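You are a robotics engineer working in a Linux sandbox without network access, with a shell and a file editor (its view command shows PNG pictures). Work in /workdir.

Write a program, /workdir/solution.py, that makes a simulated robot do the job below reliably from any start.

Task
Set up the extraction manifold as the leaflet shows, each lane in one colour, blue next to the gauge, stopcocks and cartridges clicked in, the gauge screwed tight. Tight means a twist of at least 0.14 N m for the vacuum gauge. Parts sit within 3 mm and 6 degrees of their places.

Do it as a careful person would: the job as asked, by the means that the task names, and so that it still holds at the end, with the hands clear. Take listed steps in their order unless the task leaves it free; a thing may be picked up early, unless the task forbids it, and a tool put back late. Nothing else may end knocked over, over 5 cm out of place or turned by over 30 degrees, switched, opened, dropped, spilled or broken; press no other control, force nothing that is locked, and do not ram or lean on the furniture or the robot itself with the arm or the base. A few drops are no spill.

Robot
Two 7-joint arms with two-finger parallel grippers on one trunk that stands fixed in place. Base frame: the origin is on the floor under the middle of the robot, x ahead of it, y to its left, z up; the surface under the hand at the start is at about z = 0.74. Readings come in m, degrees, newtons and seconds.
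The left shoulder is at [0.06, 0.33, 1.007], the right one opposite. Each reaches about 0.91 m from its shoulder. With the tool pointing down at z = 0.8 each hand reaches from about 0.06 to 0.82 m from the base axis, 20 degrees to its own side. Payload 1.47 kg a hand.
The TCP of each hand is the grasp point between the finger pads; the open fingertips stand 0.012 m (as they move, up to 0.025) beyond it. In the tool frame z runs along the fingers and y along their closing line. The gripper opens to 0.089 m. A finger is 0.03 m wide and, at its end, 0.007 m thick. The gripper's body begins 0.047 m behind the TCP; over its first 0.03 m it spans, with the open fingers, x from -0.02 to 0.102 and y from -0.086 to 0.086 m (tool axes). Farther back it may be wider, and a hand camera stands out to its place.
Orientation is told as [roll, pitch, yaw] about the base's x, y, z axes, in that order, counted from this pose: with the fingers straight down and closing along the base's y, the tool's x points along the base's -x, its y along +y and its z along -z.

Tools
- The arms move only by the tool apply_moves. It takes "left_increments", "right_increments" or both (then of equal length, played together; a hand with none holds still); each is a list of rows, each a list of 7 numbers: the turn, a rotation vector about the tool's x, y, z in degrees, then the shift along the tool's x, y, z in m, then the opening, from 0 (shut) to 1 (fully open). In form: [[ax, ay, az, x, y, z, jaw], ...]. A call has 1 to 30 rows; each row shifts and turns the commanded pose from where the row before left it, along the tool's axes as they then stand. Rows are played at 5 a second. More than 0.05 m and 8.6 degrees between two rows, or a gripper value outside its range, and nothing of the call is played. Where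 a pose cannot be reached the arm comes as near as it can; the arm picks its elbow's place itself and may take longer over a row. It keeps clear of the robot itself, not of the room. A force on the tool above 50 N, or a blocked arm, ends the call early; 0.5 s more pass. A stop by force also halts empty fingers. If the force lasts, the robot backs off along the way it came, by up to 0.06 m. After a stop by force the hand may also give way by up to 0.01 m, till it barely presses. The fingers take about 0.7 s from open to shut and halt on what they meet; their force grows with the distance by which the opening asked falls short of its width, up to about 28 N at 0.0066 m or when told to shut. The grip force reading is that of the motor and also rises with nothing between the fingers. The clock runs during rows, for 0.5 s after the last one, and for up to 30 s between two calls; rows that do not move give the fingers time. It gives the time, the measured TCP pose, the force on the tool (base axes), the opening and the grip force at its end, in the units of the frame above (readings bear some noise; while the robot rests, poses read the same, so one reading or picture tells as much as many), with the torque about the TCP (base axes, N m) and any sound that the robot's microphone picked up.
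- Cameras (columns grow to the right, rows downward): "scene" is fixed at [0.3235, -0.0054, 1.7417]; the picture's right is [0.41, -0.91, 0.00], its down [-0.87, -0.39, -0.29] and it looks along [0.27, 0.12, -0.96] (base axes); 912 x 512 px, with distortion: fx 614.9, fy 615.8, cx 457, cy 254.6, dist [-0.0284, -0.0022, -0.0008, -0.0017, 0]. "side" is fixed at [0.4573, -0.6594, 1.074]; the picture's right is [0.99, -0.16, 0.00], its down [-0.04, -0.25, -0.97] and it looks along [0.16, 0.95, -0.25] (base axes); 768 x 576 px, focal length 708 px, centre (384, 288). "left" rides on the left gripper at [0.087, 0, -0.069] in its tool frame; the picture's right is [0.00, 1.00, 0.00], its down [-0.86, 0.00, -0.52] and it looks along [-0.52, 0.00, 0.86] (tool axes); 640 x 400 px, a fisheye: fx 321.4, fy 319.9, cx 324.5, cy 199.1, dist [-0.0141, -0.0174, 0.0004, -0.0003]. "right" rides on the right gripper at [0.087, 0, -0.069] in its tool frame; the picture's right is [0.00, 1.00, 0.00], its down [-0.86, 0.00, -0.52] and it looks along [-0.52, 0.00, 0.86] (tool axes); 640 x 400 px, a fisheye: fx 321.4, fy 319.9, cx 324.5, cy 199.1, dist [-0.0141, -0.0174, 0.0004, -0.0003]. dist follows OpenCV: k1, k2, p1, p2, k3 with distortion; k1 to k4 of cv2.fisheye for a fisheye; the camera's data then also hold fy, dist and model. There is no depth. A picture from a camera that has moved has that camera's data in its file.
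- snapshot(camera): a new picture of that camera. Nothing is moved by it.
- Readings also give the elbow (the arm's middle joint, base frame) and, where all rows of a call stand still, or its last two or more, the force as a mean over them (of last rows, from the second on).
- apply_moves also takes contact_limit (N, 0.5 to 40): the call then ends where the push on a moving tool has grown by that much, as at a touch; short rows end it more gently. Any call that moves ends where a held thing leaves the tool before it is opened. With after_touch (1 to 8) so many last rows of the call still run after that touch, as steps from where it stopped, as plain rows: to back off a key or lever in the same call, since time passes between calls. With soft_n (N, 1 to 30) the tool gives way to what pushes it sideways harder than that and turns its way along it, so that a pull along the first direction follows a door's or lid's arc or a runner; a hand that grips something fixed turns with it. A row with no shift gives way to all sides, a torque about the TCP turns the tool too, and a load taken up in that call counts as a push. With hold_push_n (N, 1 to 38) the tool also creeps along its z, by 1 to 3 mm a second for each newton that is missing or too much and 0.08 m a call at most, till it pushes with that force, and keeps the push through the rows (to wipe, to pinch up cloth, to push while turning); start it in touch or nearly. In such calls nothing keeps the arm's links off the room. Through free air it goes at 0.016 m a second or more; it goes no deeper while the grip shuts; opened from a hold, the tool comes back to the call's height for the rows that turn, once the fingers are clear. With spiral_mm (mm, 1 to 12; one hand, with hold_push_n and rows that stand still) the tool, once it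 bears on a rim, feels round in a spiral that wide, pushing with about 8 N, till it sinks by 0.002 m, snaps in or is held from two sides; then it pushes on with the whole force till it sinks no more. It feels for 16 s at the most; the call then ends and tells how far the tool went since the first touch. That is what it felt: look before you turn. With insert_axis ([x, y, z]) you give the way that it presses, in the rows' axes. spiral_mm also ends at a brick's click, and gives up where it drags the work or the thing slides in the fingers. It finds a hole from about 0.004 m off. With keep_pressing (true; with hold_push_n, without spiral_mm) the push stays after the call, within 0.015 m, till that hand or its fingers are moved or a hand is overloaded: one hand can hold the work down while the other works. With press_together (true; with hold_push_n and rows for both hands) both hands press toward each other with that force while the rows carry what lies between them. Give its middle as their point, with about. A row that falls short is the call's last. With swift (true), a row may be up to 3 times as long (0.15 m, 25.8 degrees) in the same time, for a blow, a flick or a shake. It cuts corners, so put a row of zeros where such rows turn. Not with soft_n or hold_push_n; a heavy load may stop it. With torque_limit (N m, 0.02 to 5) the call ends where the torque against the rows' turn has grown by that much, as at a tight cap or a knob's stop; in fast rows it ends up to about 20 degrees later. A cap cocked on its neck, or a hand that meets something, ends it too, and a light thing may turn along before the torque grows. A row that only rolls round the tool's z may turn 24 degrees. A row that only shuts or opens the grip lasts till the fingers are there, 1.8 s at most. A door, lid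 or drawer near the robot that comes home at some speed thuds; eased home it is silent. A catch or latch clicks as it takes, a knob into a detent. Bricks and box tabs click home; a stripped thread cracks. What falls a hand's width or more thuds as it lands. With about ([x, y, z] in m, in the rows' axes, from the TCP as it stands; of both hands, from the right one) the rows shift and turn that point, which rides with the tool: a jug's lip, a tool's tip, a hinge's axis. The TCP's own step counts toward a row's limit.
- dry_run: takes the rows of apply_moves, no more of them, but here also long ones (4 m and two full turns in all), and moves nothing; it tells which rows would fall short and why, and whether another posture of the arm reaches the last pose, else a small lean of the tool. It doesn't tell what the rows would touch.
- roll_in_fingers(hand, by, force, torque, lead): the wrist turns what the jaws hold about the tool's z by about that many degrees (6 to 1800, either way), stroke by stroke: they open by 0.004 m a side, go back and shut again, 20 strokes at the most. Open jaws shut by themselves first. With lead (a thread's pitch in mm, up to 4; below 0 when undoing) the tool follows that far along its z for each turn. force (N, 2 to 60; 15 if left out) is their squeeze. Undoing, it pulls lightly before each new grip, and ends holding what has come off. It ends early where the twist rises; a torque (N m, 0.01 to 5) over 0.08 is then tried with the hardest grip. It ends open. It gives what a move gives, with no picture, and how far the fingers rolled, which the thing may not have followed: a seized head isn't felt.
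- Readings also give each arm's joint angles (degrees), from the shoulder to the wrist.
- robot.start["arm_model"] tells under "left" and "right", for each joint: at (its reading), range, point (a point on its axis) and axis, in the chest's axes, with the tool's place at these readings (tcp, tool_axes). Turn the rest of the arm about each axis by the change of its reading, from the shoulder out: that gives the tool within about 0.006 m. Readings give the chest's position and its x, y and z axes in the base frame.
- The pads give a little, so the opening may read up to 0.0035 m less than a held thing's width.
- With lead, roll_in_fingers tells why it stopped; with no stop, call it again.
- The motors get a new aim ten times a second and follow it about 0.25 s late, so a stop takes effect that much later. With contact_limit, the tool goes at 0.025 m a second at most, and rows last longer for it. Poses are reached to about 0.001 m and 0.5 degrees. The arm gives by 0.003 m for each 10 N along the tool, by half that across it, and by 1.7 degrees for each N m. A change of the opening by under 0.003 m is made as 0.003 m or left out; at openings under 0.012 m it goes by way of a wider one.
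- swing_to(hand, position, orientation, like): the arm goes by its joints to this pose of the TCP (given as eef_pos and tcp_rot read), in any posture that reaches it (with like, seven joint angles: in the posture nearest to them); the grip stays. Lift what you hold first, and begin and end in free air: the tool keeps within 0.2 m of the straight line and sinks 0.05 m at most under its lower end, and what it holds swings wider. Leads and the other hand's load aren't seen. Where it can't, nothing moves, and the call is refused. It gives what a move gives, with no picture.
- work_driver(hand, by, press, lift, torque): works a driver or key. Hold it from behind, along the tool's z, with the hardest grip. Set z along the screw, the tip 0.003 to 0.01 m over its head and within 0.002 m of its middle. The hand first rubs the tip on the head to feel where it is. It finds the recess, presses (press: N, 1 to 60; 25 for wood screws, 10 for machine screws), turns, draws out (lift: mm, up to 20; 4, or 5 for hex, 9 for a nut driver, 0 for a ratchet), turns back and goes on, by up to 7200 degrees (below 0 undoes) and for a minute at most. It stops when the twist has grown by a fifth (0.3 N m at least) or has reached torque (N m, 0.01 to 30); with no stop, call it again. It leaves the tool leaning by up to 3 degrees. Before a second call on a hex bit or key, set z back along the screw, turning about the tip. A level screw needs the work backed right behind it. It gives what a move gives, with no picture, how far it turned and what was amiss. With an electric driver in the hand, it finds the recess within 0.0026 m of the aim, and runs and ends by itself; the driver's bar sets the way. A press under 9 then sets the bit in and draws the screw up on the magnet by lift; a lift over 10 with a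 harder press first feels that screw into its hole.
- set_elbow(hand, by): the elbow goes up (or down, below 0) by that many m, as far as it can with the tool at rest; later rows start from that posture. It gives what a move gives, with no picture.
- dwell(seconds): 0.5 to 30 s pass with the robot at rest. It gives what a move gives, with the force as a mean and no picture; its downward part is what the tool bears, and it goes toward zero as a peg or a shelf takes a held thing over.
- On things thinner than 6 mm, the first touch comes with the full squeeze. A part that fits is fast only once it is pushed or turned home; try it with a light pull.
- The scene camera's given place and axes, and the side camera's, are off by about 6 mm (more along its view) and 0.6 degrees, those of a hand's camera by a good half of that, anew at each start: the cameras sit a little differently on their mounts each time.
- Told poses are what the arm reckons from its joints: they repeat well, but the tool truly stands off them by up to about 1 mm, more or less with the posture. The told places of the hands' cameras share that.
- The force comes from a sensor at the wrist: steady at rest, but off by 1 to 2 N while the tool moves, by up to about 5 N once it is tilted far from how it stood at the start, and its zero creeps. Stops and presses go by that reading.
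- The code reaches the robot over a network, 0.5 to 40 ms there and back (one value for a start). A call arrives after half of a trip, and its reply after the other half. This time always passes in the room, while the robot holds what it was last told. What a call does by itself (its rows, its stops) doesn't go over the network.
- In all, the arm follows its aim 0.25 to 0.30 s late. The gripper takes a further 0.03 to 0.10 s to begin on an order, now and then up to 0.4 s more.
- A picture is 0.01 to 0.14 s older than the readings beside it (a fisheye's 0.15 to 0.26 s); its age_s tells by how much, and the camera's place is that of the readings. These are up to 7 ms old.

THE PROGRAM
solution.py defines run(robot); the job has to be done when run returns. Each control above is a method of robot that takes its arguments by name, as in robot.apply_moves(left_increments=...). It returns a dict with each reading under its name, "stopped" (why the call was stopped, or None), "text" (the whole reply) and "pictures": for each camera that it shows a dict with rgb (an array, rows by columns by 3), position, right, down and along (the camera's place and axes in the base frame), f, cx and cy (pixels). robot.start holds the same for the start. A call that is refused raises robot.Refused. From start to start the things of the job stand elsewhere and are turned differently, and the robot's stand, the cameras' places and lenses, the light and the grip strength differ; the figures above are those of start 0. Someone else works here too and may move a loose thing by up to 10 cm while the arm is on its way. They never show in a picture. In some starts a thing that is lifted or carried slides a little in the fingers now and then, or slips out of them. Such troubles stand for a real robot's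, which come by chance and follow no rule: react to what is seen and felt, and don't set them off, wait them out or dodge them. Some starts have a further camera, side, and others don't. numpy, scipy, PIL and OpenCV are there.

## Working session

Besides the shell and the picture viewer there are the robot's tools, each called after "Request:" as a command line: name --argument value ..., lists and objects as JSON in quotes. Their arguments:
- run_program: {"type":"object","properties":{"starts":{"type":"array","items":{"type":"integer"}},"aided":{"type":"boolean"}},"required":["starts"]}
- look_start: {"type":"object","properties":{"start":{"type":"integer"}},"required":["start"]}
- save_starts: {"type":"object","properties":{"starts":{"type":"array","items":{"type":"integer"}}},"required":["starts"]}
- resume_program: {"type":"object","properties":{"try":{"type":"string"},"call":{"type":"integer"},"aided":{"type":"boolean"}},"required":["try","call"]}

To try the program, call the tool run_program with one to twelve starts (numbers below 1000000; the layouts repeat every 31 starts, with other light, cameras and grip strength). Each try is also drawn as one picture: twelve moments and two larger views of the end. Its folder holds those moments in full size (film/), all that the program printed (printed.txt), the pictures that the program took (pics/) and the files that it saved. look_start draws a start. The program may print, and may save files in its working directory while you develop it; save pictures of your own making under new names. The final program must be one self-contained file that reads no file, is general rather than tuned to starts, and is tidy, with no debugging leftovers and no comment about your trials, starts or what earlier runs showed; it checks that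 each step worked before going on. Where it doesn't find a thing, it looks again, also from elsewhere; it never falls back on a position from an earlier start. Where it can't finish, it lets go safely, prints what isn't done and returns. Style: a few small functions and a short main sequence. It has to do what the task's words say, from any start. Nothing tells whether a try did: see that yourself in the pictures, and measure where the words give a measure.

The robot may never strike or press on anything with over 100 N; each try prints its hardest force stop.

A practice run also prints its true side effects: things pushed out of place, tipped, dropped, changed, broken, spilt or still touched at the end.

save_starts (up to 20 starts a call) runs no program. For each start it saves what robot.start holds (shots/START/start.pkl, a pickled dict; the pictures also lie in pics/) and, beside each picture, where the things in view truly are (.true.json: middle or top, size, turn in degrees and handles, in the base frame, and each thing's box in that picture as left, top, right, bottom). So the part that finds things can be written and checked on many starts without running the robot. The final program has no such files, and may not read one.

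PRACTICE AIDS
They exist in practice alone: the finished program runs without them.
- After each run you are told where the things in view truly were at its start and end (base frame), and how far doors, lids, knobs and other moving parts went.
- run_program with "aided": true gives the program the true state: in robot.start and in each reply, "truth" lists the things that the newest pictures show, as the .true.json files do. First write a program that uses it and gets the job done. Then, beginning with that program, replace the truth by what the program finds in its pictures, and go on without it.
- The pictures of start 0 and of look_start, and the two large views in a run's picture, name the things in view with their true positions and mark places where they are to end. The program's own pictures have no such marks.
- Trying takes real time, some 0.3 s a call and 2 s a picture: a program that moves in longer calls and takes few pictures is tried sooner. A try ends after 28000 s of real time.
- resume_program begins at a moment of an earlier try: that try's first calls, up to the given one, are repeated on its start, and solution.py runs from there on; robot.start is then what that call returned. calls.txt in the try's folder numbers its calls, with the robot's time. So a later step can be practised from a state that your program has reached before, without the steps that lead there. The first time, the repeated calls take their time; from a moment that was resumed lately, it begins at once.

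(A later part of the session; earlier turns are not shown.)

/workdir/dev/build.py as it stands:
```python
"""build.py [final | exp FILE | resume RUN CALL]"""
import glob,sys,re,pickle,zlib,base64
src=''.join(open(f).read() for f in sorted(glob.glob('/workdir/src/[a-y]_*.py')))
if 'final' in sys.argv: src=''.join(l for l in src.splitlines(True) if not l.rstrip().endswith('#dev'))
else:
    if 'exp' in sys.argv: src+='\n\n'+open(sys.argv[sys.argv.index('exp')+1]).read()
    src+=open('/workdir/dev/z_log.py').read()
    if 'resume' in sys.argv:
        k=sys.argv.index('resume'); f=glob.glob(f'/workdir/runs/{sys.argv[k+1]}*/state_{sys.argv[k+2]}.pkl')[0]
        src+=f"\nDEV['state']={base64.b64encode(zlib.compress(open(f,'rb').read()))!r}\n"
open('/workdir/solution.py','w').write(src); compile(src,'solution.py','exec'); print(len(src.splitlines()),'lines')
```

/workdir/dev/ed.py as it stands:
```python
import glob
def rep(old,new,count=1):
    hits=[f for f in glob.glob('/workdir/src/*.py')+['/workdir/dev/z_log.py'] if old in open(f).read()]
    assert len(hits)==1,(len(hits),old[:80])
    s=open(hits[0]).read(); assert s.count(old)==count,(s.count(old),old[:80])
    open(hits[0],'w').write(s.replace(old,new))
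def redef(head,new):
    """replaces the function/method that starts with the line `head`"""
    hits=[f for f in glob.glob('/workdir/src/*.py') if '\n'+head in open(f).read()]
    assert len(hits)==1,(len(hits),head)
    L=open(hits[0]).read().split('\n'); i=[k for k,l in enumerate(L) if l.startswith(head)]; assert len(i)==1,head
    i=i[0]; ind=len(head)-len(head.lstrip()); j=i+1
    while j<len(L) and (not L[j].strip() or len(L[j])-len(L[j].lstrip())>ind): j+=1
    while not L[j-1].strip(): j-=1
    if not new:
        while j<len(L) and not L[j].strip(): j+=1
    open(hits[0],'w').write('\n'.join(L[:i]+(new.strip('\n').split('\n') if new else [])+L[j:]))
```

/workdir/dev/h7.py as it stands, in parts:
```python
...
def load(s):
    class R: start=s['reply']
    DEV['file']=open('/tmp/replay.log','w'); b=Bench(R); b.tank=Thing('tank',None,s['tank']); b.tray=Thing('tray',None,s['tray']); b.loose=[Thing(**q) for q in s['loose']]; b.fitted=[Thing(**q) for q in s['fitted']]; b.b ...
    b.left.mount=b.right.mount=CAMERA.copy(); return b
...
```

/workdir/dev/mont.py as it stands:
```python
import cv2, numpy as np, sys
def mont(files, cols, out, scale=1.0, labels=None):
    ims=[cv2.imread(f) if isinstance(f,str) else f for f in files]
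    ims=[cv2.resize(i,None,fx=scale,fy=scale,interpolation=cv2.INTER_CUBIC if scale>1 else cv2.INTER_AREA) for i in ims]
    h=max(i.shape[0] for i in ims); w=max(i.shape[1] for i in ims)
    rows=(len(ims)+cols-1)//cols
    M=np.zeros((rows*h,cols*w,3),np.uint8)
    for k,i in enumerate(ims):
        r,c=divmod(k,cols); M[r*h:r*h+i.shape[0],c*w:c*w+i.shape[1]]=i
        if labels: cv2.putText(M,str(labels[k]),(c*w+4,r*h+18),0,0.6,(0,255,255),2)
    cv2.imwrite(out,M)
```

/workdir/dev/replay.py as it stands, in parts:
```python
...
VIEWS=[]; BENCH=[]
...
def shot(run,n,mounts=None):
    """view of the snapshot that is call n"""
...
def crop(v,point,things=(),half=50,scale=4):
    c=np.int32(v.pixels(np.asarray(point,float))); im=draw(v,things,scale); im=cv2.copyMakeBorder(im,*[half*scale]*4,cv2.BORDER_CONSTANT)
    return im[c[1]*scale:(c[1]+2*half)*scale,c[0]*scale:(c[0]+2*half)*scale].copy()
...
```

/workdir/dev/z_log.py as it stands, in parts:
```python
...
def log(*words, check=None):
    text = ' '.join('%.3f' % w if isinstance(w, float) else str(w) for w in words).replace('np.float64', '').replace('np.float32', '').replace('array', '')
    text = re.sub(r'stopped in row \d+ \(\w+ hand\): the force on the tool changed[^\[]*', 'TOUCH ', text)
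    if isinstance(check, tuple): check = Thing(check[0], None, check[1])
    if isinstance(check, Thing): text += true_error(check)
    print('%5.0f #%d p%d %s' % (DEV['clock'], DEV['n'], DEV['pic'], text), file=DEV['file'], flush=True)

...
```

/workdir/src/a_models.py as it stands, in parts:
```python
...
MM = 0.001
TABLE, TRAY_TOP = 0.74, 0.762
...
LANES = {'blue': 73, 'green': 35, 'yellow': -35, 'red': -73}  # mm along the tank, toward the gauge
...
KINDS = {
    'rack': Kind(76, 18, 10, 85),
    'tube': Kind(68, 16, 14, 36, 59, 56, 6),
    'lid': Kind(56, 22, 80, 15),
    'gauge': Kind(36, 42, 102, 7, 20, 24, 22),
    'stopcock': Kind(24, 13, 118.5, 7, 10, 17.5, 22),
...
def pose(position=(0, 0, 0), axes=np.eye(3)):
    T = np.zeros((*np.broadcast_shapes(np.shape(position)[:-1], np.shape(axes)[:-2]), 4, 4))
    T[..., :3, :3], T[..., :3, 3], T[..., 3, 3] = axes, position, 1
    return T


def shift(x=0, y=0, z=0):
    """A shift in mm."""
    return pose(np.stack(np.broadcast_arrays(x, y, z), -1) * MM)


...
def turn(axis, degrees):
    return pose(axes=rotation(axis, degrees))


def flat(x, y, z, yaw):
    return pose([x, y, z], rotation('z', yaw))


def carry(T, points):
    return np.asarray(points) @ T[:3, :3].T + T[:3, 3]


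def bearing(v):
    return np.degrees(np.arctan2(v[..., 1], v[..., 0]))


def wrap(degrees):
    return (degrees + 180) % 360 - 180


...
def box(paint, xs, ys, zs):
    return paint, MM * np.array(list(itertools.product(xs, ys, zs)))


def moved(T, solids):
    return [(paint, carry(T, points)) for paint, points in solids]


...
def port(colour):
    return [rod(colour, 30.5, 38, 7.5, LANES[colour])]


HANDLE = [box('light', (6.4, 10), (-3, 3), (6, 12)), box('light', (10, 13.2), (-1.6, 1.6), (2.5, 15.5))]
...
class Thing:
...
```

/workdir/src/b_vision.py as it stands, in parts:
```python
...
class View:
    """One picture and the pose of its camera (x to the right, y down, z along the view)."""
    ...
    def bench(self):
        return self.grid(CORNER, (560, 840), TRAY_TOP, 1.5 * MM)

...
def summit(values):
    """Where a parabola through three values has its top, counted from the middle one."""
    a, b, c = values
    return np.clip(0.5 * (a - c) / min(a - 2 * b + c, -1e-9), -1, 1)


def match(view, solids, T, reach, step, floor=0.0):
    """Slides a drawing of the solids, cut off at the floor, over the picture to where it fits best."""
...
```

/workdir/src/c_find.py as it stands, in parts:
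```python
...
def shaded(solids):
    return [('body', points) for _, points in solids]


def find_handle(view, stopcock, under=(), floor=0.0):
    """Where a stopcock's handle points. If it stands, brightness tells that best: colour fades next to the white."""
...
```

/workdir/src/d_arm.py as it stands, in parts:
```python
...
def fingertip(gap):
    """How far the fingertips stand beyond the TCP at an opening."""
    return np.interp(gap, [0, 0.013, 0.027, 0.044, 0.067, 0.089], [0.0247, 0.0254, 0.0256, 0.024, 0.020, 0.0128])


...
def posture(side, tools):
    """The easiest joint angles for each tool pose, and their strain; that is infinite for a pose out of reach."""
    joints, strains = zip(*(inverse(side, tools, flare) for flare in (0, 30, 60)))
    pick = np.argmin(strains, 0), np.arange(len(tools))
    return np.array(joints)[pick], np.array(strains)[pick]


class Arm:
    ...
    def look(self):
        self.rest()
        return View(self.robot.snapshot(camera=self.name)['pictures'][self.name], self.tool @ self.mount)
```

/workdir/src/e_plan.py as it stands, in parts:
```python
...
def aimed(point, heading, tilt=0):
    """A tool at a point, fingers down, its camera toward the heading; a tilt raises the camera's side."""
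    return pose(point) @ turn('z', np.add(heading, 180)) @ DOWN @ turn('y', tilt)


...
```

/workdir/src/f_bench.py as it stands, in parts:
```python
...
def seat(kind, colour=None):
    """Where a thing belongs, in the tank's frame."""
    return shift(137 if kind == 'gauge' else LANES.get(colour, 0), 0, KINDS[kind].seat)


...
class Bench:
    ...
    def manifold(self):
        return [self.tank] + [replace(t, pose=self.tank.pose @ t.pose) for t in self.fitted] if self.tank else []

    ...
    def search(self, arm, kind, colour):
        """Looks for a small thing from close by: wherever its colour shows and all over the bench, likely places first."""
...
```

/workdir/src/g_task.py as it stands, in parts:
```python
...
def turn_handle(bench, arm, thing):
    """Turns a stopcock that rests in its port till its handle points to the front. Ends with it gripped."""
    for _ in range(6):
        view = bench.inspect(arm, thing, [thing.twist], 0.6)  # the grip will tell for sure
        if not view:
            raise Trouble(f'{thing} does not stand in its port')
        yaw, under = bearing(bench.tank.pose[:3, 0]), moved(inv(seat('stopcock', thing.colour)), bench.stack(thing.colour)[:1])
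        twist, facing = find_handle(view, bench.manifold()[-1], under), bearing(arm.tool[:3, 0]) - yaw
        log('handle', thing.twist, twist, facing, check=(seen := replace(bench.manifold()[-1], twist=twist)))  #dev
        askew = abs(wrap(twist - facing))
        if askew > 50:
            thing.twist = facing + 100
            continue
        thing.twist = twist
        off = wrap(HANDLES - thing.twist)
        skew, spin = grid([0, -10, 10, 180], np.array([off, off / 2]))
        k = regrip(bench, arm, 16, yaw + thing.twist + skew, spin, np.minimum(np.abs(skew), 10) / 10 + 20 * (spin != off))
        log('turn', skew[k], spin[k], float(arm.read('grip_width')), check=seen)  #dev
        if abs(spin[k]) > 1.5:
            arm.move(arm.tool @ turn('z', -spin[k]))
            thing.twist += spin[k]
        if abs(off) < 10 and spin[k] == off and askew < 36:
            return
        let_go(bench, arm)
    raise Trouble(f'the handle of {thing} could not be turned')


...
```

```bash
cd /workdir/dev; cp -r ../src ../backup/src_1815; python3 - <<'E'
from ed import *
rep("""            thing.twist += spin[k]
""","""            thing.twist += spin[k]
        arm.look(); log('gripped look', skew[k], thing.twist, check=replace(bench.manifold()[-1], twist=thing.twist))  #dev
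""")
E
cd ..; python3 dev/build.py
```

```text
1688 lines
```

Request:
run_program --starts '[121,122,123,124,125,126,127,128]' --aided true

```text
start 121: the program ran to its end; ended at 917 s after 552 calls; force stops 0; side effects: none; picture: runs/038_start121/film.png
truly, at the start (base frame, m): manifold tank middle [0.478, -0.064, 0.795], turned -1.0 degrees; tube rack middle [0.607, 0.054, 0.778], turned 3.0 degrees; manifold lid middle [0.559, 0.272, 0.768], turned -38.0 degrees; red collection tube middle [0.688, -0.235, 0.78], turned 90.0 degrees; yellow collection tube middle [0.596, -0.235, 0.78], turned 90.0 degrees; green collection tube middle [0.734, -0.235, 0.78], turned 90.0 degrees; blue collection tube middle [0.642, -0.235, 0.78], turned 90.0 degrees; red stopcock middle [0.638, -0.155, 0.77], turned -90.0 degrees; red cartridge middle [0.657, -0.309, 0.748], turned -168.0 degrees; yellow stopcock middle [0.71, -0.114, 0.745], turned 88.0 degrees; yellow cartridge middle [0.688, -0.195, 0.781], turned 90.0 degrees; green stopcock middle [0.684, -0.155, 0.77], turned -90.0 degrees; green cartridge middle [0.535, -0.295, 0.748], turned 154.0 degrees; blue stopcock middle [0.592, -0.155, 0.77], turned -90.0 degrees; blue cartridge middle [0.887, -0.256, 0.748], turned -156.0 degrees; vacuum gauge middle [0.546, -0.195, 0.78], turned -90.0 degrees
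truly, at the end (base frame, m): manifold tank middle [0.51, -0.035, 0.795], turned -3.0 degrees; tube rack middle [0.489, -0.035, 0.788], turned -3.0 degrees; manifold lid middle [0.488, -0.035, 0.848], turned -3.0 degrees; red collection tube middle [0.415, -0.032, 0.788], turned -138.0 degrees; yellow collection tube middle [0.453, -0.033, 0.788], turned -153.0 degrees; green collection tube middle [0.524, -0.037, 0.788], turned -153.0 degrees; blue collection tube middle [0.562, -0.039, 0.788], turned 116.0 degrees; red stopcock middle [0.415, -0.036, 0.867], turned 0.0 degrees; red cartridge middle [0.415, -0.032, 0.91], turned 150.0 degrees; yellow stopcock middle [0.453, -0.037, 0.867], turned -3.0 degrees; yellow cartridge middle [0.453, -0.034, 0.91], turned 132.0 degrees; green stopcock middle [0.523, -0.041, 0.867], turned -2.0 degrees; green cartridge middle [0.523, -0.037, 0.91], turned 105.0 degrees; blue stopcock middle [0.561, -0.042, 0.867], turned -4.0 degrees; blue cartridge middle [0.561, -0.039, 0.91], turned 137.0 degrees; vacuum gauge middle [0.623, -0.041, 0.858], turned 5.0 degrees
Trouble: the rack slipped out of the fingers.
The manifold is set up.

start 122: the program ran to its end; ended at 835 s after 477 calls; force stops 0; side effects: none; picture: runs/038_start122/film.png
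truly, at the start (base frame, m): manifold tank middle [0.698, 0.026, 0.795], turned 104.0 degrees; tube rack middle [0.513, 0.064, 0.778], turned -105.0 degrees; manifold lid middle [0.543, 0.283, 0.768], turned -149.0 degrees; red collection tube middle [0.688, -0.235, 0.78], turned 90.0 degrees; yellow collection tube middle [0.596, -0.235, 0.78], turned 90.0 degrees; green collection tube middle [0.734, -0.235, 0.78], turned 90.0 degrees; blue collection tube middle [0.642, -0.235, 0.78], turned 90.0 degrees; red stopcock middle [0.638, -0.155, 0.77], turned -90.0 degrees; red cartridge middle [0.642, -0.195, 0.781], turned 90.0 degrees; yellow stopcock middle [0.73, -0.155, 0.77], turned -90.0 degrees; yellow cartridge middle [0.662, -0.269, 0.748], turned -173.0 degrees; green stopcock middle [0.684, -0.155, 0.77], turned -90.0 degrees; green cartridge middle [0.53, -0.319, 0.748], turned -52.0 degrees; blue stopcock middle [0.592, -0.155, 0.77], turned -90.0 degrees; blue cartridge middle [0.68, -0.332, 0.748], turned -178.0 degrees; vacuum gauge middle [0.546, -0.195, 0.78], turned -90.0 degrees
truly, at the end (base frame, m): manifold tank middle [0.354, 0.028, 0.795], turned 103.0 degrees; tube rack middle [0.359, 0.005, 0.788], turned 103.0 degrees; manifold lid middle [0.36, 0.007, 0.848], turned 103.0 degrees; red collection tube middle [0.376, -0.066, 0.788], turned 178.0 degrees; yellow collection tube middle [0.368, -0.03, 0.788], turned 28.0 degrees; green collection tube middle [0.351, 0.039, 0.788], turned -137.0 degrees; blue collection tube middle [0.342, 0.075, 0.788], turned -105.0 degrees; red stopcock middle [0.38, -0.063, 0.867], turned 106.0 degrees; red cartridge middle [0.377, -0.064, 0.91], turned 65.0 degrees; yellow stopcock middle [0.372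, -0.026, 0.867], turned 102.0 degrees; yellow cartridge middle [0.368, -0.027, 0.91], turned -38.0 degrees; green stopcock middle [0.355, 0.042, 0.867], turned 104.0 degrees; green cartridge middle [0.352, 0.041, 0.91], turned -29.0 degrees; blue stopcock middle [0.347, 0.079, 0.867], turned 104.0 degrees; blue cartridge middle [0.343, 0.078, 0.91], turned -25.0 degrees; vacuum gauge middle [0.328, 0.138, 0.858], turned -69.0 degrees
The manifold is set up.

start 123: the program ran to its end; ended at 903 s after 520 calls; force stops 0; side effects: none; picture: runs/038_start123/film.png
truly, at the start (base frame, m): manifold tank middle [0.712, 0.183, 0.795], turned -103.0 degrees; tube rack middle [0.53, 0.21, 0.778], turned 151.0 degrees; manifold lid middle [0.514, 0.419, 0.768], turned 179.0 degrees; red collection tube middle [0.633, -0.087, 0.78], turned 103.0 degrees; yellow collection tube middle [0.543, -0.108, 0.78], turned 103.0 degrees; green collection tube middle [0.678, -0.077, 0.78], turned 103.0 degrees; blue collection tube middle [0.588, -0.097, 0.78], turned 103.0 degrees; red stopcock middle [0.566, -0.02, 0.77], turned -77.0 degrees; red cartridge middle [0.579, -0.059, 0.781], turned 103.0 degrees; yellow stopcock middle [0.782, 0.003, 0.745], turned 32.0 degrees; yellow cartridge middle [0.624, -0.048, 0.781], turned 103.0 degrees; green stopcock middle [0.601, 0.022, 0.745], turned 84.0 degrees; green cartridge middle [0.707, -0.196, 0.748], turned 2.0 degrees; blue stopcock middle [0.521, -0.031, 0.77], turned -77.0 degrees; blue cartridge middle [0.812, -0.188, 0.748], turned 45.0 degrees; vacuum gauge middle [0.485, -0.08, 0.78], turned -77.0 degrees
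truly, at the end (base frame, m): manifold tank middle [0.4, 0.082, 0.795], turned -101.0 degrees; tube rack middle [0.404, 0.106, 0.788], turned -101.0 degrees; manifold lid middle [0.406, 0.105, 0.848], turned -101.0 degrees; red collection tube middle [0.419, 0.177, 0.788], turned -120.0 degrees; yellow collection tube middle [0.412, 0.14, 0.788], turned 75.0 degrees; green collection tube middle [0.397, 0.071, 0.788], turned 75.0 degrees; blue collection tube middle [0.39, 0.034, 0.788], turned 92.0 degrees; red stopcock middle [0.416, 0.177, 0.867], turned -101.0 degrees; red cartridge middle [0.42, 0.177, 0.91], turned 42.0 degrees; yellow stopcock middle [0.409, 0.14, 0.867], turned -102.0 degrees; yellow cartridge middle [0.413, 0.14, 0.91], turned 103.0 degrees; green stopcock middle [0.395, 0.072, 0.867], turned -101.0 degrees; green cartridge middle [0.399, 0.071, 0.91], turned -23.0 degrees; blue stopcock middle [0.388, 0.034, 0.867], turned -100.0 degrees; blue cartridge middle [0.392, 0.034, 0.91], turned -27.0 degrees; vacuum gauge middle [0.379, -0.028, 0.858], turned -109.0 degrees
The manifold is set up.

start 124: the program ran to its end; ended at 882 s after 514 calls; force stops 0; side effects: none; picture: runs/038_start124/film.png
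truly, at the start (base frame, m): manifold tank middle [0.683, 0.221, 0.795], turned -73.0 degrees; tube rack middle [0.44, 0.191, 0.778], turned 114.0 degrees; manifold lid middle [0.688, 0.467, 0.768], turned 28.0 degrees; red collection tube middle [0.685, -0.082, 0.78], turned 90.0 degrees; yellow collection tube middle [0.593, -0.083, 0.78], turned 90.0 degrees; green collection tube middle [0.731, -0.082, 0.78], turned 90.0 degrees; blue collection tube middle [0.639, -0.083, 0.78], turned 90.0 degrees; red stopcock middle [0.635, -0.003, 0.77], turned -90.0 degrees; red cartridge middle [0.639, -0.043, 0.781], turned 90.0 degrees; yellow stopcock middle [0.727, -0.002, 0.77], turned -90.0 degrees; yellow cartridge middle [0.581, -0.154, 0.748], turned 67.0 degrees; green stopcock middle [0.676, 0.032, 0.745], turned 114.0 degrees; green cartridge middle [0.593, -0.043, 0.781], turned 90.0 degrees; blue stopcock middle [0.553, 0.049, 0.745], turned 129.0 degrees; blue cartridge middle [0.64, -0.158, 0.748], turned -104.0 degrees; vacuum gauge middle [0.543, -0.044, 0.78], turned -90.0 degrees
truly, at the end (base frame, m): manifold tank middle [0.367, -0.012, 0.795], turned -72.0 degrees; tube rack middle [0.359, 0.01, 0.788], turned -72.0 degrees; manifold lid middle [0.36, 0.01, 0.848], turned -72.0 degrees; red collection tube middle [0.336, 0.08, 0.788], turned 79.0 degrees; yellow collection tube middle [0.348, 0.044, 0.788], turned 94.0 degrees; green collection tube middle [0.37, -0.024, 0.788], turned -177.0 degrees; blue collection tube middle [0.382, -0.059, 0.788], turned 93.0 degrees; red stopcock middle [0.333, 0.078, 0.867], turned -71.0 degrees; red cartridge middle [0.338, 0.08, 0.91], turned 69.0 degrees; yellow stopcock middle [0.345, 0.042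, 0.867], turned -74.0 degrees; yellow cartridge middle [0.349, 0.044, 0.91], turned 15.0 degrees; green stopcock middle [0.367, -0.024, 0.867], turned -70.0 degrees; green cartridge middle [0.37, -0.023, 0.91], turned 7.0 degrees; blue stopcock middle [0.379, -0.06, 0.867], turned -70.0 degrees; blue cartridge middle [0.382, -0.059, 0.91], turned 128.0 degrees; vacuum gauge middle [0.402, -0.119, 0.858], turned -78.0 degrees
The manifold is set up.

start 125: the program ran to its end; ended at 867 s after 512 calls; force stops 0; side effects: none; picture: runs/038_start125/film.png
truly, at the start (base frame, m): manifold tank middle [0.702, 0.179, 0.795], turned -75.0 degrees; tube rack middle [0.467, 0.127, 0.778], turned 15.0 degrees; manifold lid middle [0.481, 0.324, 0.768], turned -179.0 degrees; red collection tube middle [0.705, -0.074, 0.78], turned 92.0 degrees; yellow collection tube middle [0.613, -0.076, 0.78], turned 92.0 degrees; green collection tube middle [0.751, -0.072, 0.78], turned 92.0 degrees; blue collection tube middle [0.659, -0.075, 0.78], turned 92.0 degrees; red stopcock middle [0.653, 0.005, 0.77], turned -88.0 degrees; red cartridge middle [0.658, -0.035, 0.781], turned 92.0 degrees; yellow stopcock middle [0.745, 0.008, 0.77], turned -88.0 degrees; yellow cartridge middle [0.704, -0.034, 0.781], turned 92.0 degrees; green stopcock middle [0.699, 0.006, 0.77], turned -88.0 degrees; green cartridge middle [0.56, -0.138, 0.748], turned 143.0 degrees; blue stopcock middle [0.593, 0.033, 0.746], turned -122.0 degrees; blue cartridge middle [0.718, -0.128, 0.748], turned -2.0 degrees; vacuum gauge middle [0.562, -0.038, 0.78], turned -88.0 degrees
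truly, at the end (base frame, m): manifold tank middle [0.366, -0.013, 0.795], turned -75.0 degrees; tube rack middle [0.359, 0.008, 0.788], turned -75.0 degrees; manifold lid middle [0.36, 0.009, 0.848], turned -75.0 degrees; red collection tube middle [0.34, 0.078, 0.788], turned 124.0 degrees; yellow collection tube middle [0.349, 0.041, 0.788], turned 48.0 degrees; green collection tube middle [0.368, -0.027, 0.788], turned -163.0 degrees; blue collection tube middle [0.378, -0.062, 0.788], turned 92.0 degrees; red stopcock middle [0.338, 0.079, 0.867], turned -73.0 degrees; red cartridge middle [0.342, 0.08, 0.91], turned 111.0 degrees; yellow stopcock middle [0.347, 0.042, 0.867], turned -72.0 degrees; yellow cartridge middle [0.351, 0.044, 0.91], turned -100.0 degrees; green stopcock middle [0.365, -0.025, 0.867], turned -77.0 degrees; green cartridge middle [0.369, -0.024, 0.91], turned 158.0 degrees; blue stopcock middle [0.375, -0.062, 0.867], turned -75.0 degrees; blue cartridge middle [0.379, -0.061, 0.91], turned -39.0 degrees; vacuum gauge middle [0.396, -0.122, 0.858], turned -95.0 degrees
The manifold is set up.

start 126: the program ran to its end; ended at 914 s after 531 calls; force stops 0; side effects: none; picture: runs/038_start126/film.png
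truly, at the start (base frame, m): manifold tank middle [0.653, 0.203, 0.795], turned -81.0 degrees; tube rack middle [0.415, 0.213, 0.778], turned 41.0 degrees; manifold lid middle [0.628, 0.454, 0.768], turned -2.0 degrees; red collection tube middle [0.688, -0.085, 0.78], turned 90.0 degrees; yellow collection tube middle [0.596, -0.085, 0.78], turned 90.0 degrees; green collection tube middle [0.734, -0.085, 0.78], turned 90.0 degrees; blue collection tube middle [0.642, -0.085, 0.78], turned 90.0 degrees; red stopcock middle [0.638, -0.005, 0.77], turned -90.0 degrees; red cartridge middle [0.642, -0.045, 0.781], turned 90.0 degrees; yellow stopcock middle [0.725, 0.031, 0.745], turned 129.0 degrees; yellow cartridge middle [0.607, -0.164, 0.748], turned -158.0 degrees; green stopcock middle [0.677, 0.029, 0.745], turned 81.0 degrees; green cartridge middle [0.596, -0.045, 0.781], turned 90.0 degrees; blue stopcock middle [0.597, 0.045, 0.745], turned -141.0 degrees; blue cartridge middle [0.734, -0.045, 0.781], turned 90.0 degrees; vacuum gauge middle [0.546, -0.045, 0.78], turned -90.0 degrees
truly, at the end (base frame, m): manifold tank middle [0.362, 0.024, 0.795], turned -80.0 degrees; tube rack middle [0.359, 0.047, 0.788], turned -80.0 degrees; manifold lid middle [0.358, 0.047, 0.848], turned -80.0 degrees; red collection tube middle [0.345, 0.119, 0.788], turned 72.0 degrees; yellow collection tube middle [0.352, 0.081, 0.788], turned 86.0 degrees; green collection tube middle [0.365, 0.013, 0.788], turned 145.0 degrees; blue collection tube middle [0.372, -0.025, 0.788], turned 84.0 degrees; red stopcock middle [0.341, 0.119, 0.867], turned -79.0 degrees; red cartridge middle [0.345, 0.12, 0.91], turned 85.0 degrees; yellow stopcock middle [0.348, 0.081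, 0.867], turned -81.0 degrees; yellow cartridge middle [0.352, 0.082, 0.91], turned -17.0 degrees; green stopcock middle [0.36, 0.012, 0.867], turned -79.0 degrees; green cartridge middle [0.364, 0.013, 0.91], turned 60.0 degrees; blue stopcock middle [0.366, -0.025, 0.867], turned -78.0 degrees; blue cartridge middle [0.37, -0.024, 0.91], turned 105.0 degrees; vacuum gauge middle [0.382, -0.087, 0.858], turned -72.0 degrees
The manifold is set up.

start 127: the program ran to its end; ended at 1099 s after 607 calls; force stops 0; side effects: none; picture: runs/038_start127/film.png
truly, at the start (base frame, m): manifold tank middle [0.739, 0.178, 0.795], turned -108.0 degrees; tube rack middle [0.498, 0.168, 0.778], turned -41.0 degrees; manifold lid middle [0.841, 0.392, 0.768], turned 0.0 degrees; red collection tube middle [0.708, -0.167, 0.78], turned 93.0 degrees; yellow collection tube middle [0.616, -0.172, 0.78], turned 93.0 degrees; green collection tube middle [0.754, -0.165, 0.78], turned 93.0 degrees; blue collection tube middle [0.662, -0.17, 0.78], turned 93.0 degrees; red stopcock middle [0.655, -0.09, 0.77], turned -87.0 degrees; red cartridge middle [0.66, -0.13, 0.781], turned 93.0 degrees; yellow stopcock middle [0.767, -0.049, 0.745], turned 51.0 degrees; yellow cartridge middle [0.706, -0.128, 0.781], turned 93.0 degrees; green stopcock middle [0.706, -0.054, 0.745], turned 107.0 degrees; green cartridge middle [0.614, -0.132, 0.781], turned 93.0 degrees; blue stopcock middle [0.63, 0.004, 0.745], turned -50.0 degrees; blue cartridge middle [0.791, -0.099, 0.748], turned 77.0 degrees; vacuum gauge middle [0.565, -0.134, 0.78], turned -87.0 degrees
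truly, at the end (base frame, m): manifold tank middle [0.471, -0.038, 0.795], turned -108.0 degrees; tube rack middle [0.478, -0.015, 0.788], turned -108.0 degrees; manifold lid middle [0.478, -0.016, 0.848], turned -108.0 degrees; red collection tube middle [0.5, 0.055, 0.788], turned 58.0 degrees; yellow collection tube middle [0.489, 0.019, 0.788], turned 60.0 degrees; green collection tube middle [0.467, -0.048, 0.788], turned 149.0 degrees; blue collection tube middle [0.455, -0.084, 0.788], turned 58.0 degrees; red stopcock middle [0.497, 0.055, 0.867], turned -109.0 degrees; red cartridge middle [0.501, 0.054, 0.91], turned 78.0 degrees; yellow stopcock middle [0.485, 0.018, 0.867], turned -101.0 degrees; yellow cartridge middle [0.489, 0.018, 0.91], turned 142.0 degrees; green stopcock middle [0.464, -0.048, 0.867], turned -112.0 degrees; green cartridge middle [0.467, -0.049, 0.91], turned 33.0 degrees; blue stopcock middle [0.452, -0.084, 0.867], turned -105.0 degrees; blue cartridge middle [0.456, -0.085, 0.91], turned -71.0 degrees; vacuum gauge middle [0.437, -0.145, 0.858], turned -112.0 degrees
Trouble: the green stopcock slipped out of the fingers.
The manifold is set up.

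start 128: the program ran to its end; ended at 922 s after 536 calls; force stops 0; side effects: none; picture: runs/038_start128/film.png
truly, at the start (base frame, m): manifold tank middle [0.663, 0.127, 0.795], turned -90.0 degrees; tube rack middle [0.431, 0.113, 0.778], turned 145.0 degrees; manifold lid middle [0.585, 0.416, 0.768], turned -31.0 degrees; red collection tube middle [0.688, -0.135, 0.78], turned 90.0 degrees; yellow collection tube middle [0.596, -0.135, 0.78], turned 90.0 degrees; green collection tube middle [0.734, -0.135, 0.78], turned 90.0 degrees; blue collection tube middle [0.642, -0.135, 0.78], turned 90.0 degrees; red stopcock middle [0.645, -0.169, 0.746], turned -39.0 degrees; red cartridge middle [0.642, -0.095, 0.781], turned 90.0 degrees; yellow stopcock middle [0.748, -0.016, 0.745], turned -102.0 degrees; yellow cartridge middle [0.69, -0.184, 0.748], turned -110.0 degrees; green stopcock middle [0.684, -0.055, 0.77], turned -90.0 degrees; green cartridge middle [0.487, -0.201, 0.748], turned -82.0 degrees; blue stopcock middle [0.598, -0.009, 0.745], turned -98.0 degrees; blue cartridge middle [0.734, -0.095, 0.781], turned 90.0 degrees; vacuum gauge middle [0.546, -0.095, 0.78], turned -90.0 degrees
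truly, at the end (base frame, m): manifold tank middle [0.391, -0.002, 0.795], turned -89.0 degrees; tube rack middle [0.39, 0.022, 0.788], turned -89.0 degrees; manifold lid middle [0.391, 0.022, 0.848], turned -89.0 degrees; red collection tube middle [0.388, 0.094, 0.788], turned -179.0 degrees; yellow collection tube middle [0.388, 0.056, 0.788], turned 37.0 degrees; green collection tube middle [0.39, -0.013, 0.788], turned 122.0 degrees; blue collection tube middle [0.39, -0.052, 0.788], turned -179.0 degrees; red stopcock middle [0.386, 0.094, 0.867], turned -88.0 degrees; red cartridge middle [0.39, 0.095, 0.91], turned 51.0 degrees; yellow stopcock middle [0.387, 0.056, 0.867], turned -89.0 degrees; yellow cartridge middle [0.391, 0.056, 0.91], turned -42.0 degrees; green stopcock middle [0.388, -0.014, 0.867], turned -87.0 degrees; green cartridge middle [0.391, -0.013, 0.91], turned 179.0 degrees; blue stopcock middle [0.388, -0.052, 0.867], turned -87.0 degrees; blue cartridge middle [0.392, -0.051, 0.911], turned 97.0 degrees; vacuum gauge middle [0.392, -0.115, 0.858], turned -110.0 degrees
Trouble: the rack slipped out of the fingers.
The manifold is set up.
```

```bash
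cd /workdir; grep -h " handle \| turn \|gripped look\|FITTED the [a-z]* stopcock" runs/038_start127/log.txt | cut -c1-150; cd dev; cat > h11.py <<'E'
from replay import *
data=[]
for d in sorted(glob.glob('/workdir/runs/038*')):
    run=os.path.basename(d); colour=None
    for line in open(d+'/log.txt'):
        if m:=re.search(r'===== the (\w+) (\w+)',line): colour=m[1]
        if m:=re.search(r'#(\d+) p\d+ gripped look (\S+) (\S+) \[err \[(.*?)\] yaw (\S+?)[\] ]',line):
            v=shot(run,int(m[1])); VIEWS.clear()
            data.append(dict(run=run,n=int(m[1]),colour=colour,skew=float(m[2]),twist=float(m[3]),err=np.array(m[4].split(),float),yawerr=float(m[5]),pic=v.picture,camera=v.camera,tool=v.tool,truth=v.truth))
pickle.dump(data,open('gripped.pkl','wb')); print(len(data))
ims=[]
for x in [x for x in data if x['skew']!=180][::3][:18]:
    v=View(x['pic'],x['camera']); t=x['truth'][x['colour']+' stopcock']; ims.append(crop(v,t['centre'],(),36,4))
mont(ims,6,'/workdir/view/a.png',0.85)
E
python3 h11.py
```

```text
  606 #288 p48 handle -24.730 317.949 -9.630 [err [ 0.2 -0.3 -1. ] yaw -4.4]
  620 #295 p48 turn 10 -47.949 0.013 [err [ 0.2 -0.3 -1. ] yaw -3.4 tilt 2]
  623 #298 p49 gripped look 10 270.000 [err [-0.1 -0.6 -1. ] yaw -3.4 tilt 2]
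  631 #305 p50 handle 270.000 268.691 239.970 [err [ 0.1 -0.4 -1. ] yaw 2.3]
  640 #310 p50 turn 180 1.309 0.013 [err [ 0.1 -0.4 -1. ] yaw 2.3]
  641 #312 p51 gripped look 180 268.691 [err [ 0.1 -0.4 -1. ] yaw 2.3]
  653 #319 p52 FITTED the green stopcock [err [-0.2 -0.2  0. ] yaw 2.3]
  726 #361 p57 handle 44.660 30.192 44.660 [err [ 0.  -1.3 -1. ] yaw 1.3]
  732 #365 p57 turn 0 -120.192 0.013 [err [ 1.  -0.3 -1. ] yaw 1.3 tilt 1]
  737 #368 p58 gripped look 0 -90.000 [err [ 0.1  0.  -1. ] yaw 1.1 tilt 1]
  742 #373 p59 handle -90.000 260.529 284.960 [err [ 0.6 -0.4 -1. ] yaw -3.3]
  751 #378 p59 turn 180 9.471 0.013 [err [ 0.6 -0.4 -1. ] yaw -6.3 tilt 2]
  753 #381 p60 gripped look 180 270.000 [err [ 1.4 -0.9 -1. ] yaw -5.9 tilt 2]
  766 #388 p61 FITTED the yellow stopcock [err [0.3 0.7 0. ] yaw -6.9]
  808 #416 p64 handle 180.109 169.323 180.009 [err [ 0.7  1.3 -1. ] yaw -0.1]
  814 #420 p64 turn 0 100.677 0.013 [err [-0.3  1.3 -1. ] yaw -1.1 tilt 1]
  818 #423 p65 gripped look 0 270.000 [err [-0.1  0.4 -1. ] yaw -1.4 tilt 2]
  823 #428 p66 handle 270.000 273.295 285.009 [err [-0.5  0.8 -1. ] yaw -1.1]
  833 #433 p66 turn 180 -3.295 0.013 [err [ 0.5 -0.2 -1. ] yaw -2.1 tilt 2]
  835 #436 p67 gripped look 180 270.000 [err [ 0.6 -0.  -1. ] yaw -2.4 tilt 2]
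  848 #443 p68 FITTED the blue stopcock [err [-0.3  1.1  0. ] yaw -3.4]
  880 #466 p71 handle 269.856 271.769 239.925 [err [ 0.4 -0.4 -1. ] yaw -0.7]
  889 #471 p71 turn 180 -1.769 0.013 [err [ 0.4  0.6 -1. ] yaw 0.3]
  891 #474 p72 gripped look 180 270.000 [err [ 0.4  0.7 -1. ] yaw -0.4]
  907 #482 p73 FITTED the red stopcock [err [ 0.5 -0.1  0. ] yaw -0.4]
51
```

View /workdir/view/a.png

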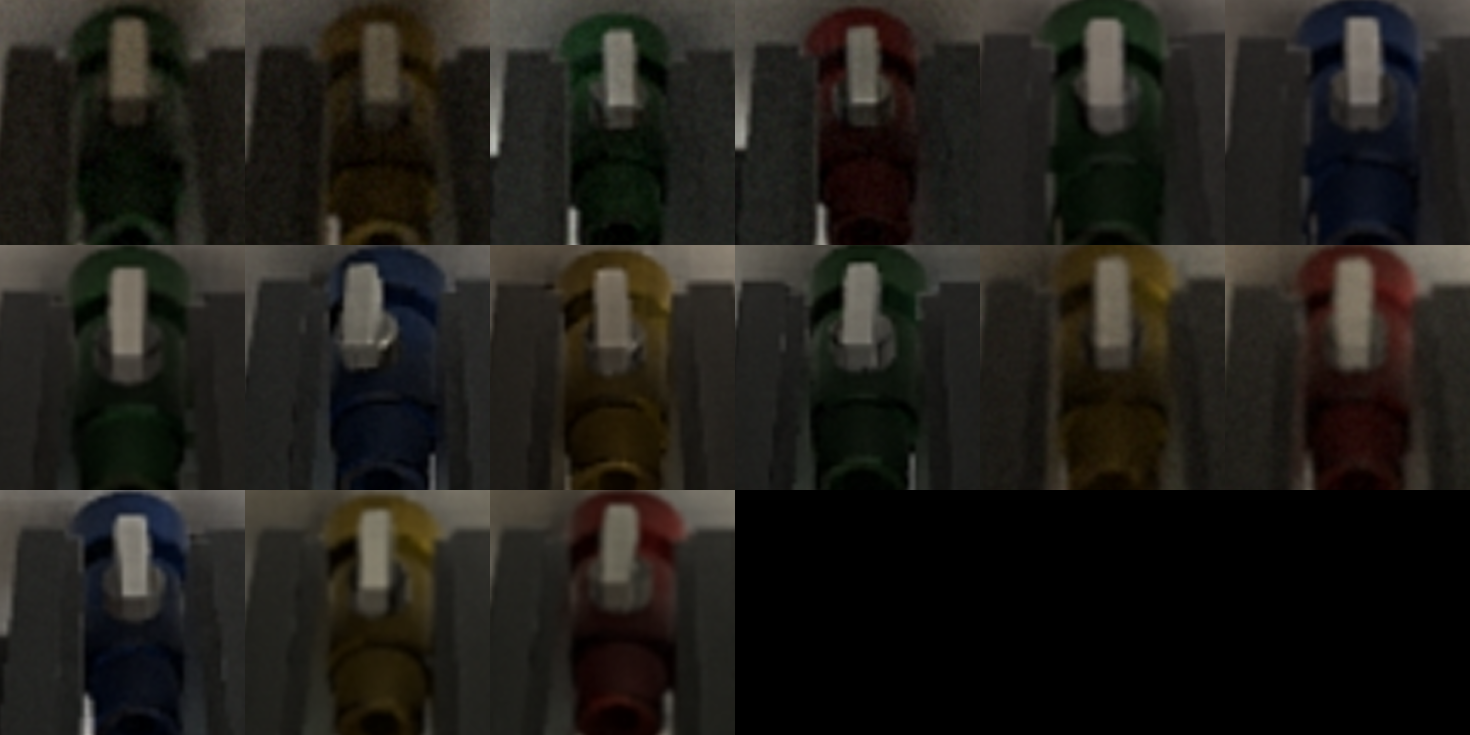

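```bash
cd /workdir/dev; cat > h12.py <<'E'
from replay import *
data=[x for x in pickle.load(open('gripped.pkl','rb')) if x['skew']!=180]
def in_grip(x):
    tool=x['tool']; p=carry(tool,[0,0,fingertip(0.013)-16*MM]); p[2]-=24*MM
    return Thing('stopcock',x['colour'],flat(*p,bearing(tool[:3,0])))
def lever_only(v,s,reach):
    def w(tw):
        (_, knob), (_, lever) = moved(s.pose @ turn('z', tw), HANDLE)
        return match(v,[('flank',knob),('flank',lever),('lit',lever[1::2])],np.eye(4),reach,0.2*MM)
    return w
def two(v,s):
    (_, knob), (_, lever) = moved(s.pose, HANDLE)
    L=match(v,[('flank',lever),('lit',lever[1::2])],np.eye(4),4.5*MM,0.2*MM)
    body=moved(s.pose,s.solids+moved(inv(seat('stopcock',s.colour))@seat('lid'),port(s.colour)))
    B=match(v,body,np.eye(4),2*MM,0.2*MM); B2=match(v,shaded(body),np.eye(4),2*MM,0.2*MM)
    y=s.pose[:3,1]
    return L.pose[:3,3]@y/MM,B.pose[:3,3]@y/MM,B2.pose[:3,3]@y/MM,L.score,B.score,B2.score
R=[]
for x in data:
    v=View(x['pic'],x['camera']); s=in_grip(x); t=x['truth'][x['colour']+' stopcock']
    true=wrap(t['yaw']-90-bearing(x['tool'][:3,0]))
    a=wrap(find_handle(v,s,moved(inv(seat('stopcock',s.colour))@seat('lid'),port(s.colour))))
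    l,b,b2,*sc=two(v,s); VIEWS.clear()
    R.append([true,a-true,np.degrees(l/12.5)-true,np.degrees((l-b)/12.5)-true,np.degrees((l-b2)/12.5)-true,*sc,t['tilt']])
    print(x['run'][-3:],x['colour'][:3],np.round(R[-1][:5],1),np.round(sc,2),t['tilt'])
R=np.array(R); print(R.mean(0),R.std(0))
E
python3 h12.py
```

```text
121 gre [ 0.6  1.1  0.9 -3.8  3.9] [0.35 0.1  0.4 ] 0
121 gre [-0.4  1.8  0.5  5.8  4.3] [0.38 0.18 0.41] 0
121 yel [ 9.4 -0.9 -2.1 -0.2  1.5] [0.31 0.26 0.35] 0
121 yel [0.3 3.3 1.4 0.7 5.2] [0.32 0.34 0.45] 1
121 blu [0.1 1.2 0.3 7.1 5. ] [0.32 0.16 0.24] 0
121 red [3.2 4.7 0.5 1.3 4.3] [0.44 0.28 0.52] 1
122 gre [-0.3  1.2 -1.2 -3.7  4.6] [0.31 0.23 0.39] 0
122 yel [-1.4  3.  -0.3 -1.1  5.1] [0.34 0.35 0.46] 0
122 blu [ 0.6  2.7  0.6 -2.4  6.2] [0.31 0.21 0.4 ] 0
122 red [ 1.7  0.8 -0.4 -0.1  5.7] [0.38 0.3  0.42] 0
122 red [ 1.7  4.9 -0.3  0.4  6.9] [0.3  0.22 0.58] 2
123 gre [-10.8   5.6  -0.3  -3.3   4.8] [0.29 0.13 0.42] 1
123 gre [ 1.6  2.3 -0.7 -3.4  3.8] [0.37 0.25 0.35] 0
123 yel [-1.3  0.4  0.8  1.1  2.9] [0.32 0.4  0.48] 1
123 yel [-8.7  0.6 -1.1 -2.7 -0. ] [0.37 0.29 0.47] 0
123 blu [ 1.2  0.3 -1.8 -3.8  2.4] [0.27 0.16 0.34] 0
123 red [ 0.   2.6  0.1 -0.5  5.6] [0.36 0.2  0.42] 0
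124 gre [-7.6 -0.5 -1.5 -5.4 -1.5] [0.37 0.19 0.42] 0
124 gre [ 1.  -1.2 -0.9 -5.  -0.9] [0.41 0.2  0.43] 0
124 yel [-1.4  2.6 -1.   0.2  1. ] [0.42 0.47 0.56] 0
124 yel [-1.9  2.5 -1.2  0.3  0.7] [0.42 0.47 0.55] 0
124 blu [11.3 -1.  -2.  -7.1 -0.1] [0.25 0.13 0.54] 0
124 red [ 1.7  2.9 -0.6  2.9  3.1] [0.33 0.22 0.46] 0
125 gre [-1.2  0.5  1.3 -4.7 -0.7] [0.48 0.14 0.5 ] 0
125 yel [2.2 0.6 1.1 0.8 2.1] [0.36 0.47 0.5 ] 0
125 blu [ 9.1 -2.1  1.8 -6.  -2.9] [0.3  0.12 0.35] 1
125 red [1.6 1.3 1.7 0.  3. ] [0.34 0.36 0.59] 0
126 gre [ 2.3 -2.  -0.4 -6.6  1. ] [0.32 0.19 0.45] 1
126 gre [ 0.3 -0.4  0.4 -5.7  2.4] [0.43 0.17 0.48] 1
126 yel [ 0.1  4.5 -1.8 -1.3  3.9] [0.39 0.33 0.53] 1
126 yel [ 0.3  1.7 -1.5  0.7  3.8] [0.35 0.42 0.54] 0
126 blu [ 1.7  3.2  0.2 -3.7  5.7] [0.3  0.12 0.41] 1
126 blu [ 1.6  3.4 -0.3 -2.   5.9] [0.26 0.15 0.44] 0
126 red [ 1.4  5.2 -0.3 -2.6  6.2] [0.27 0.2  0.41] 0
127 gre [-6.6 -1.4 -0.8  3.7 -4.1] [0.36 0.2  0.4 ] 2
127 yel [-0.8  2.2 -1.3  1.9  5.2] [0.33 0.37 0.49] 1
127 blu [1.1 4.3 0.4 7.4 5.3] [0.34 0.22 0.39] 2
128 gre [ 1.1  2.2 -0.4  2.7  0.6] [0.3  0.12 0.42] 0
128 yel [-9.9  0.6  0.9  1.5  1.6] [0.31 0.32 0.39] 1
128 yel [1.6 1.3 0.3 1.7 1.8] [0.4  0.31 0.45] 1
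128 blu [ 0.2 -0.5 -1.5 -9.5 -1.1] [0.29 0.17 0.35] 1
128 blu [ 1.4  1.2  0.6 -6.8  3.1] [0.31 0.1  0.38] 0
128 red [ 0.6 -0.  -0.  -4.4 -1.5] [0.24 0.23 0.39] 0
128 red [1.3 0.3 1.3 3.7 2.3] [0.38 0.29 0.45] 0
[ 0.227  1.522 -0.2   -1.173  2.679  0.34   0.245  0.44   0.432] [4.139 1.943 1.029 3.797 2.671 0.052 0.103 0.071 0.618]
```

```bash
cd /workdir/dev; cat > h13.py <<'E'
from replay import *
data=pickle.load(open('gripped.pkl','rb'))
for x in data:
    v=View(x['pic'],x['camera']); tool=x['tool']; t=x['truth'][x['colour']+' stopcock']
    lever=carry(flat(*tool[:2,3],TABLE+KINDS['stopcock'].seat*MM,bearing(tool[:3,0])),HANDLE[1][1])
    m=match(v,[('flank',lever),('lit',lever[1::2])],np.eye(4),5.5*MM,0.2*MM); VIEWS.clear()
    x['r']=(m.score,np.degrees(np.arcsin(m.pose[:3,3]@tool[:3,1]/0.0125))-wrap(t['yaw']-90-bearing(tool[:3,0])),m.pose[:3,3]@tool[:3,0]/MM)
R=np.array([x['r'] for x in data if x['skew']!=180]); print(R.mean(0),R.std(0),R.min(0),R.max(0))
print(np.round([x['r'] for x in data if x['skew']==180],2).T)
out=[]
for d in sorted(sum([glob.glob(f'/workdir/runs/{p}*') for p in ('030','031','033','036','037','038')],[])):
    run=os.path.basename(d); f=sorted(glob.glob(d+'/state_*.pkl'),key=lambda f:int(f.split('_')[-1][:-4]))[-1]
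    T=pickle.load(open(f,'rb'))['tank']; yaw=bearing(T[:3,0]); row=[]
    for c in LANES:
        p=carry(T,[LANES[c]*MM,0,0.1185+0.008+0.0254])
        s=posture(-1,aimed(p,yaw-90+np.array([0,-10,10,180])))[1]; row.append(s[:3].min()-s[3])
    out.append(row)
    if max(row)>3: print(run,T[:2,3].round(2),round(yaw),np.round(row,1))
print(len(out))
E
python3 h13.py
```

```text
[ 0.377 -0.24   3.73 ] [0.056 8.349 3.055] [  0.262 -19.754  -2.752] [ 0.48  22.154  6.022]
[[   0.22    0.17    0.17    0.18    0.17    0.18    0.17]
 [ 172.09 -177.91  168.4  -189.08  188.43  187.41  190.13]
 [   6.25    4.97    5.65    4.92    3.55    4.36    4.3 ]]
41
```

```bash
cd /workdir/dev; cat > h13.py <<'E'
from replay import *
data=pickle.load(open('gripped.pkl','rb'))
for x in data: x['v']=View(x['pic'],x['camera'])
def slide(v,T,paint,body):
    """scores along the twist"""
    def sc(tw):
        (_,knob),(_,lever)=moved(T@turn('z',tw),HANDLE)
        return match(v,[(paint,lever)],np.eye(4),0.1*MM,0.2*MM).score
    tw=np.arange(-24,25,2.); s=[sc(a) for a in tw]; k=1+np.argmax(s[1:-1]); return s[k],tw[k]+2*summit(s[k-1:k+2]),0
def free(v,T,paint,reach):
    m=match(v,[(paint,carry(T,HANDLE[1][1]))],np.eye(4),reach,0.2*MM)
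    return m.score,np.degrees(np.arcsin(m.pose[:3,3]@T[:3,1]/0.012)),m.pose[:3,3]@T[:3,0]/MM
for name,f,paint,arg in (('free',free,'lit',5*MM),('free',free,'light',5*MM),('slide',slide,'lit',0),('slide',slide,'light',0)):
    for x in data:
        tool=x['tool']; t=x['truth'][x['colour']+' stopcock']
        T=flat(*tool[:2,3],TABLE+(KINDS['stopcock'].seat+1)*MM,bearing(tool[:3,0]))
        s,a,dx=f(x['v'],T,paint,arg); x['r']=s,a-wrap(t['yaw']-90-bearing(tool[:3,0])),dx
    R=np.array([x['r'] for x in data if x['skew']!=180]); print(name,paint,R.mean(0),R.std(0),R.min(0),R.max(0))
    print('   ',np.round([x['r'][0] for x in data if x['skew']==180],2).T)
E
python3 h13.py
```

```text
free lit [ 0.369 -0.247 -0.165] [0.064 1.086 0.392] [ 0.266 -2.886 -1.146] [0.551 1.481 0.699]
    [0.14 0.11 0.09 0.11 0.1  0.1  0.08]
free light [ 0.807 -0.297 -0.461] [0.097 1.141 0.58 ] [ 0.592 -2.87  -2.687] [1.01  1.381 0.631]
    [0.33 0.35 0.31 0.33 0.35 0.3  0.29]
slide lit [ 0.366 -0.274  0.   ] [0.06  1.087 0.   ] [ 0.251 -2.996  0.   ] [0.543 1.457 0.   ]
    [0.04 0.03 0.03 0.03 0.04 0.03 0.03]
slide light [ 0.788 -0.309  0.   ] [0.086 1.052 0.   ] [ 0.629 -2.869  0.   ] [1.    1.252 0.   ]
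    [0.09 0.15 0.18 0.12 0.2  0.12 0.21]
```

```bash
cd /workdir/dev; cat > h14.py <<'E'
from replay import *
data=[x for x in pickle.load(open('gripped.pkl','rb')) if x['skew']!=180]
out=[]
for x in data:
    v=View(x['pic'],x['camera']); VIEWS.clear(); tool=x['tool']; t=x['truth'][x['colour']+' stopcock']
    T=flat(*tool[:2,3],TABLE+(KINDS['stopcock'].seat+1)*MM,bearing(tool[:3,0]))
    m=match(v,[('light',carry(T,HANDLE[1][1]))],np.eye(4),5*MM,0.2*MM); l=m.pose[:3,3]@T[:3,1]
    tips=moved(tool@shift(z=fingertip(0.013)/MM),[box('dark',(-15,15),(s*6.5,s*13.5),(-12,0)) for s in (-1,1)])
    f=match(v,tips,np.eye(4),1.5*MM,0.2*MM); fy=f.pose[:3,3]@T[:3,1]
    true=wrap(t['yaw']-90-bearing(tool[:3,0]))
    out.append((int(x['run'][-3:]),np.degrees(np.arcsin(l/0.012))-true,np.degrees(np.arcsin((l-fy)/0.012))-true,fy/MM,f.score,f.pose[:3,3]@T[:3,0]/MM))
R=np.array(out)
for r in np.unique(R[:,0]): print(r,R[R[:,0]==r][:,1:].mean(0).round(2),R[R[:,0]==r][:,1:].std(0).round(2))
print(R[:,1:].mean(0),R[:,1:].std(0))
cv2.imwrite('/workdir/view/a.png',crop(v,t['centre'],[tips],90,4))
E
python3 h14.py
```

```text
121.0 [ 0.21 -1.76  0.41  0.21 -1.64] [0.97 1.05 0.12 0.02 0.04]
122.0 [-1.06 -0.26 -0.17  0.26 -1.63] [1.   1.22 0.07 0.06 0.06]
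123.0 [-1.03 -1.54  0.11  0.23 -1.24] [0.99 0.68 0.13 0.04 0.19]
124.0 [-0.76 -1.17  0.09  0.17 -1.39] [0.54 0.99 0.3  0.07 0.37]
125.0 [ 1.03 -1.2   0.46  0.21 -1.22] [0.44 0.75 0.1  0.05 0.09]
126.0 [-0.23 -0.21 -0.    0.24 -1.47] [0.7  0.8  0.18 0.03 0.04]
127.0 [-1.55 -1.92  0.08  0.24 -1.67] [1.19 0.83 0.25 0.03 0.07]
128.0 [ 0.54 -0.39  0.19  0.25 -1.6 ] [0.84 0.74 0.05 0.05 0.  ]
[-0.297 -0.973  0.141  0.228 -1.482] [1.141 1.098 0.25  0.055 0.227]
```

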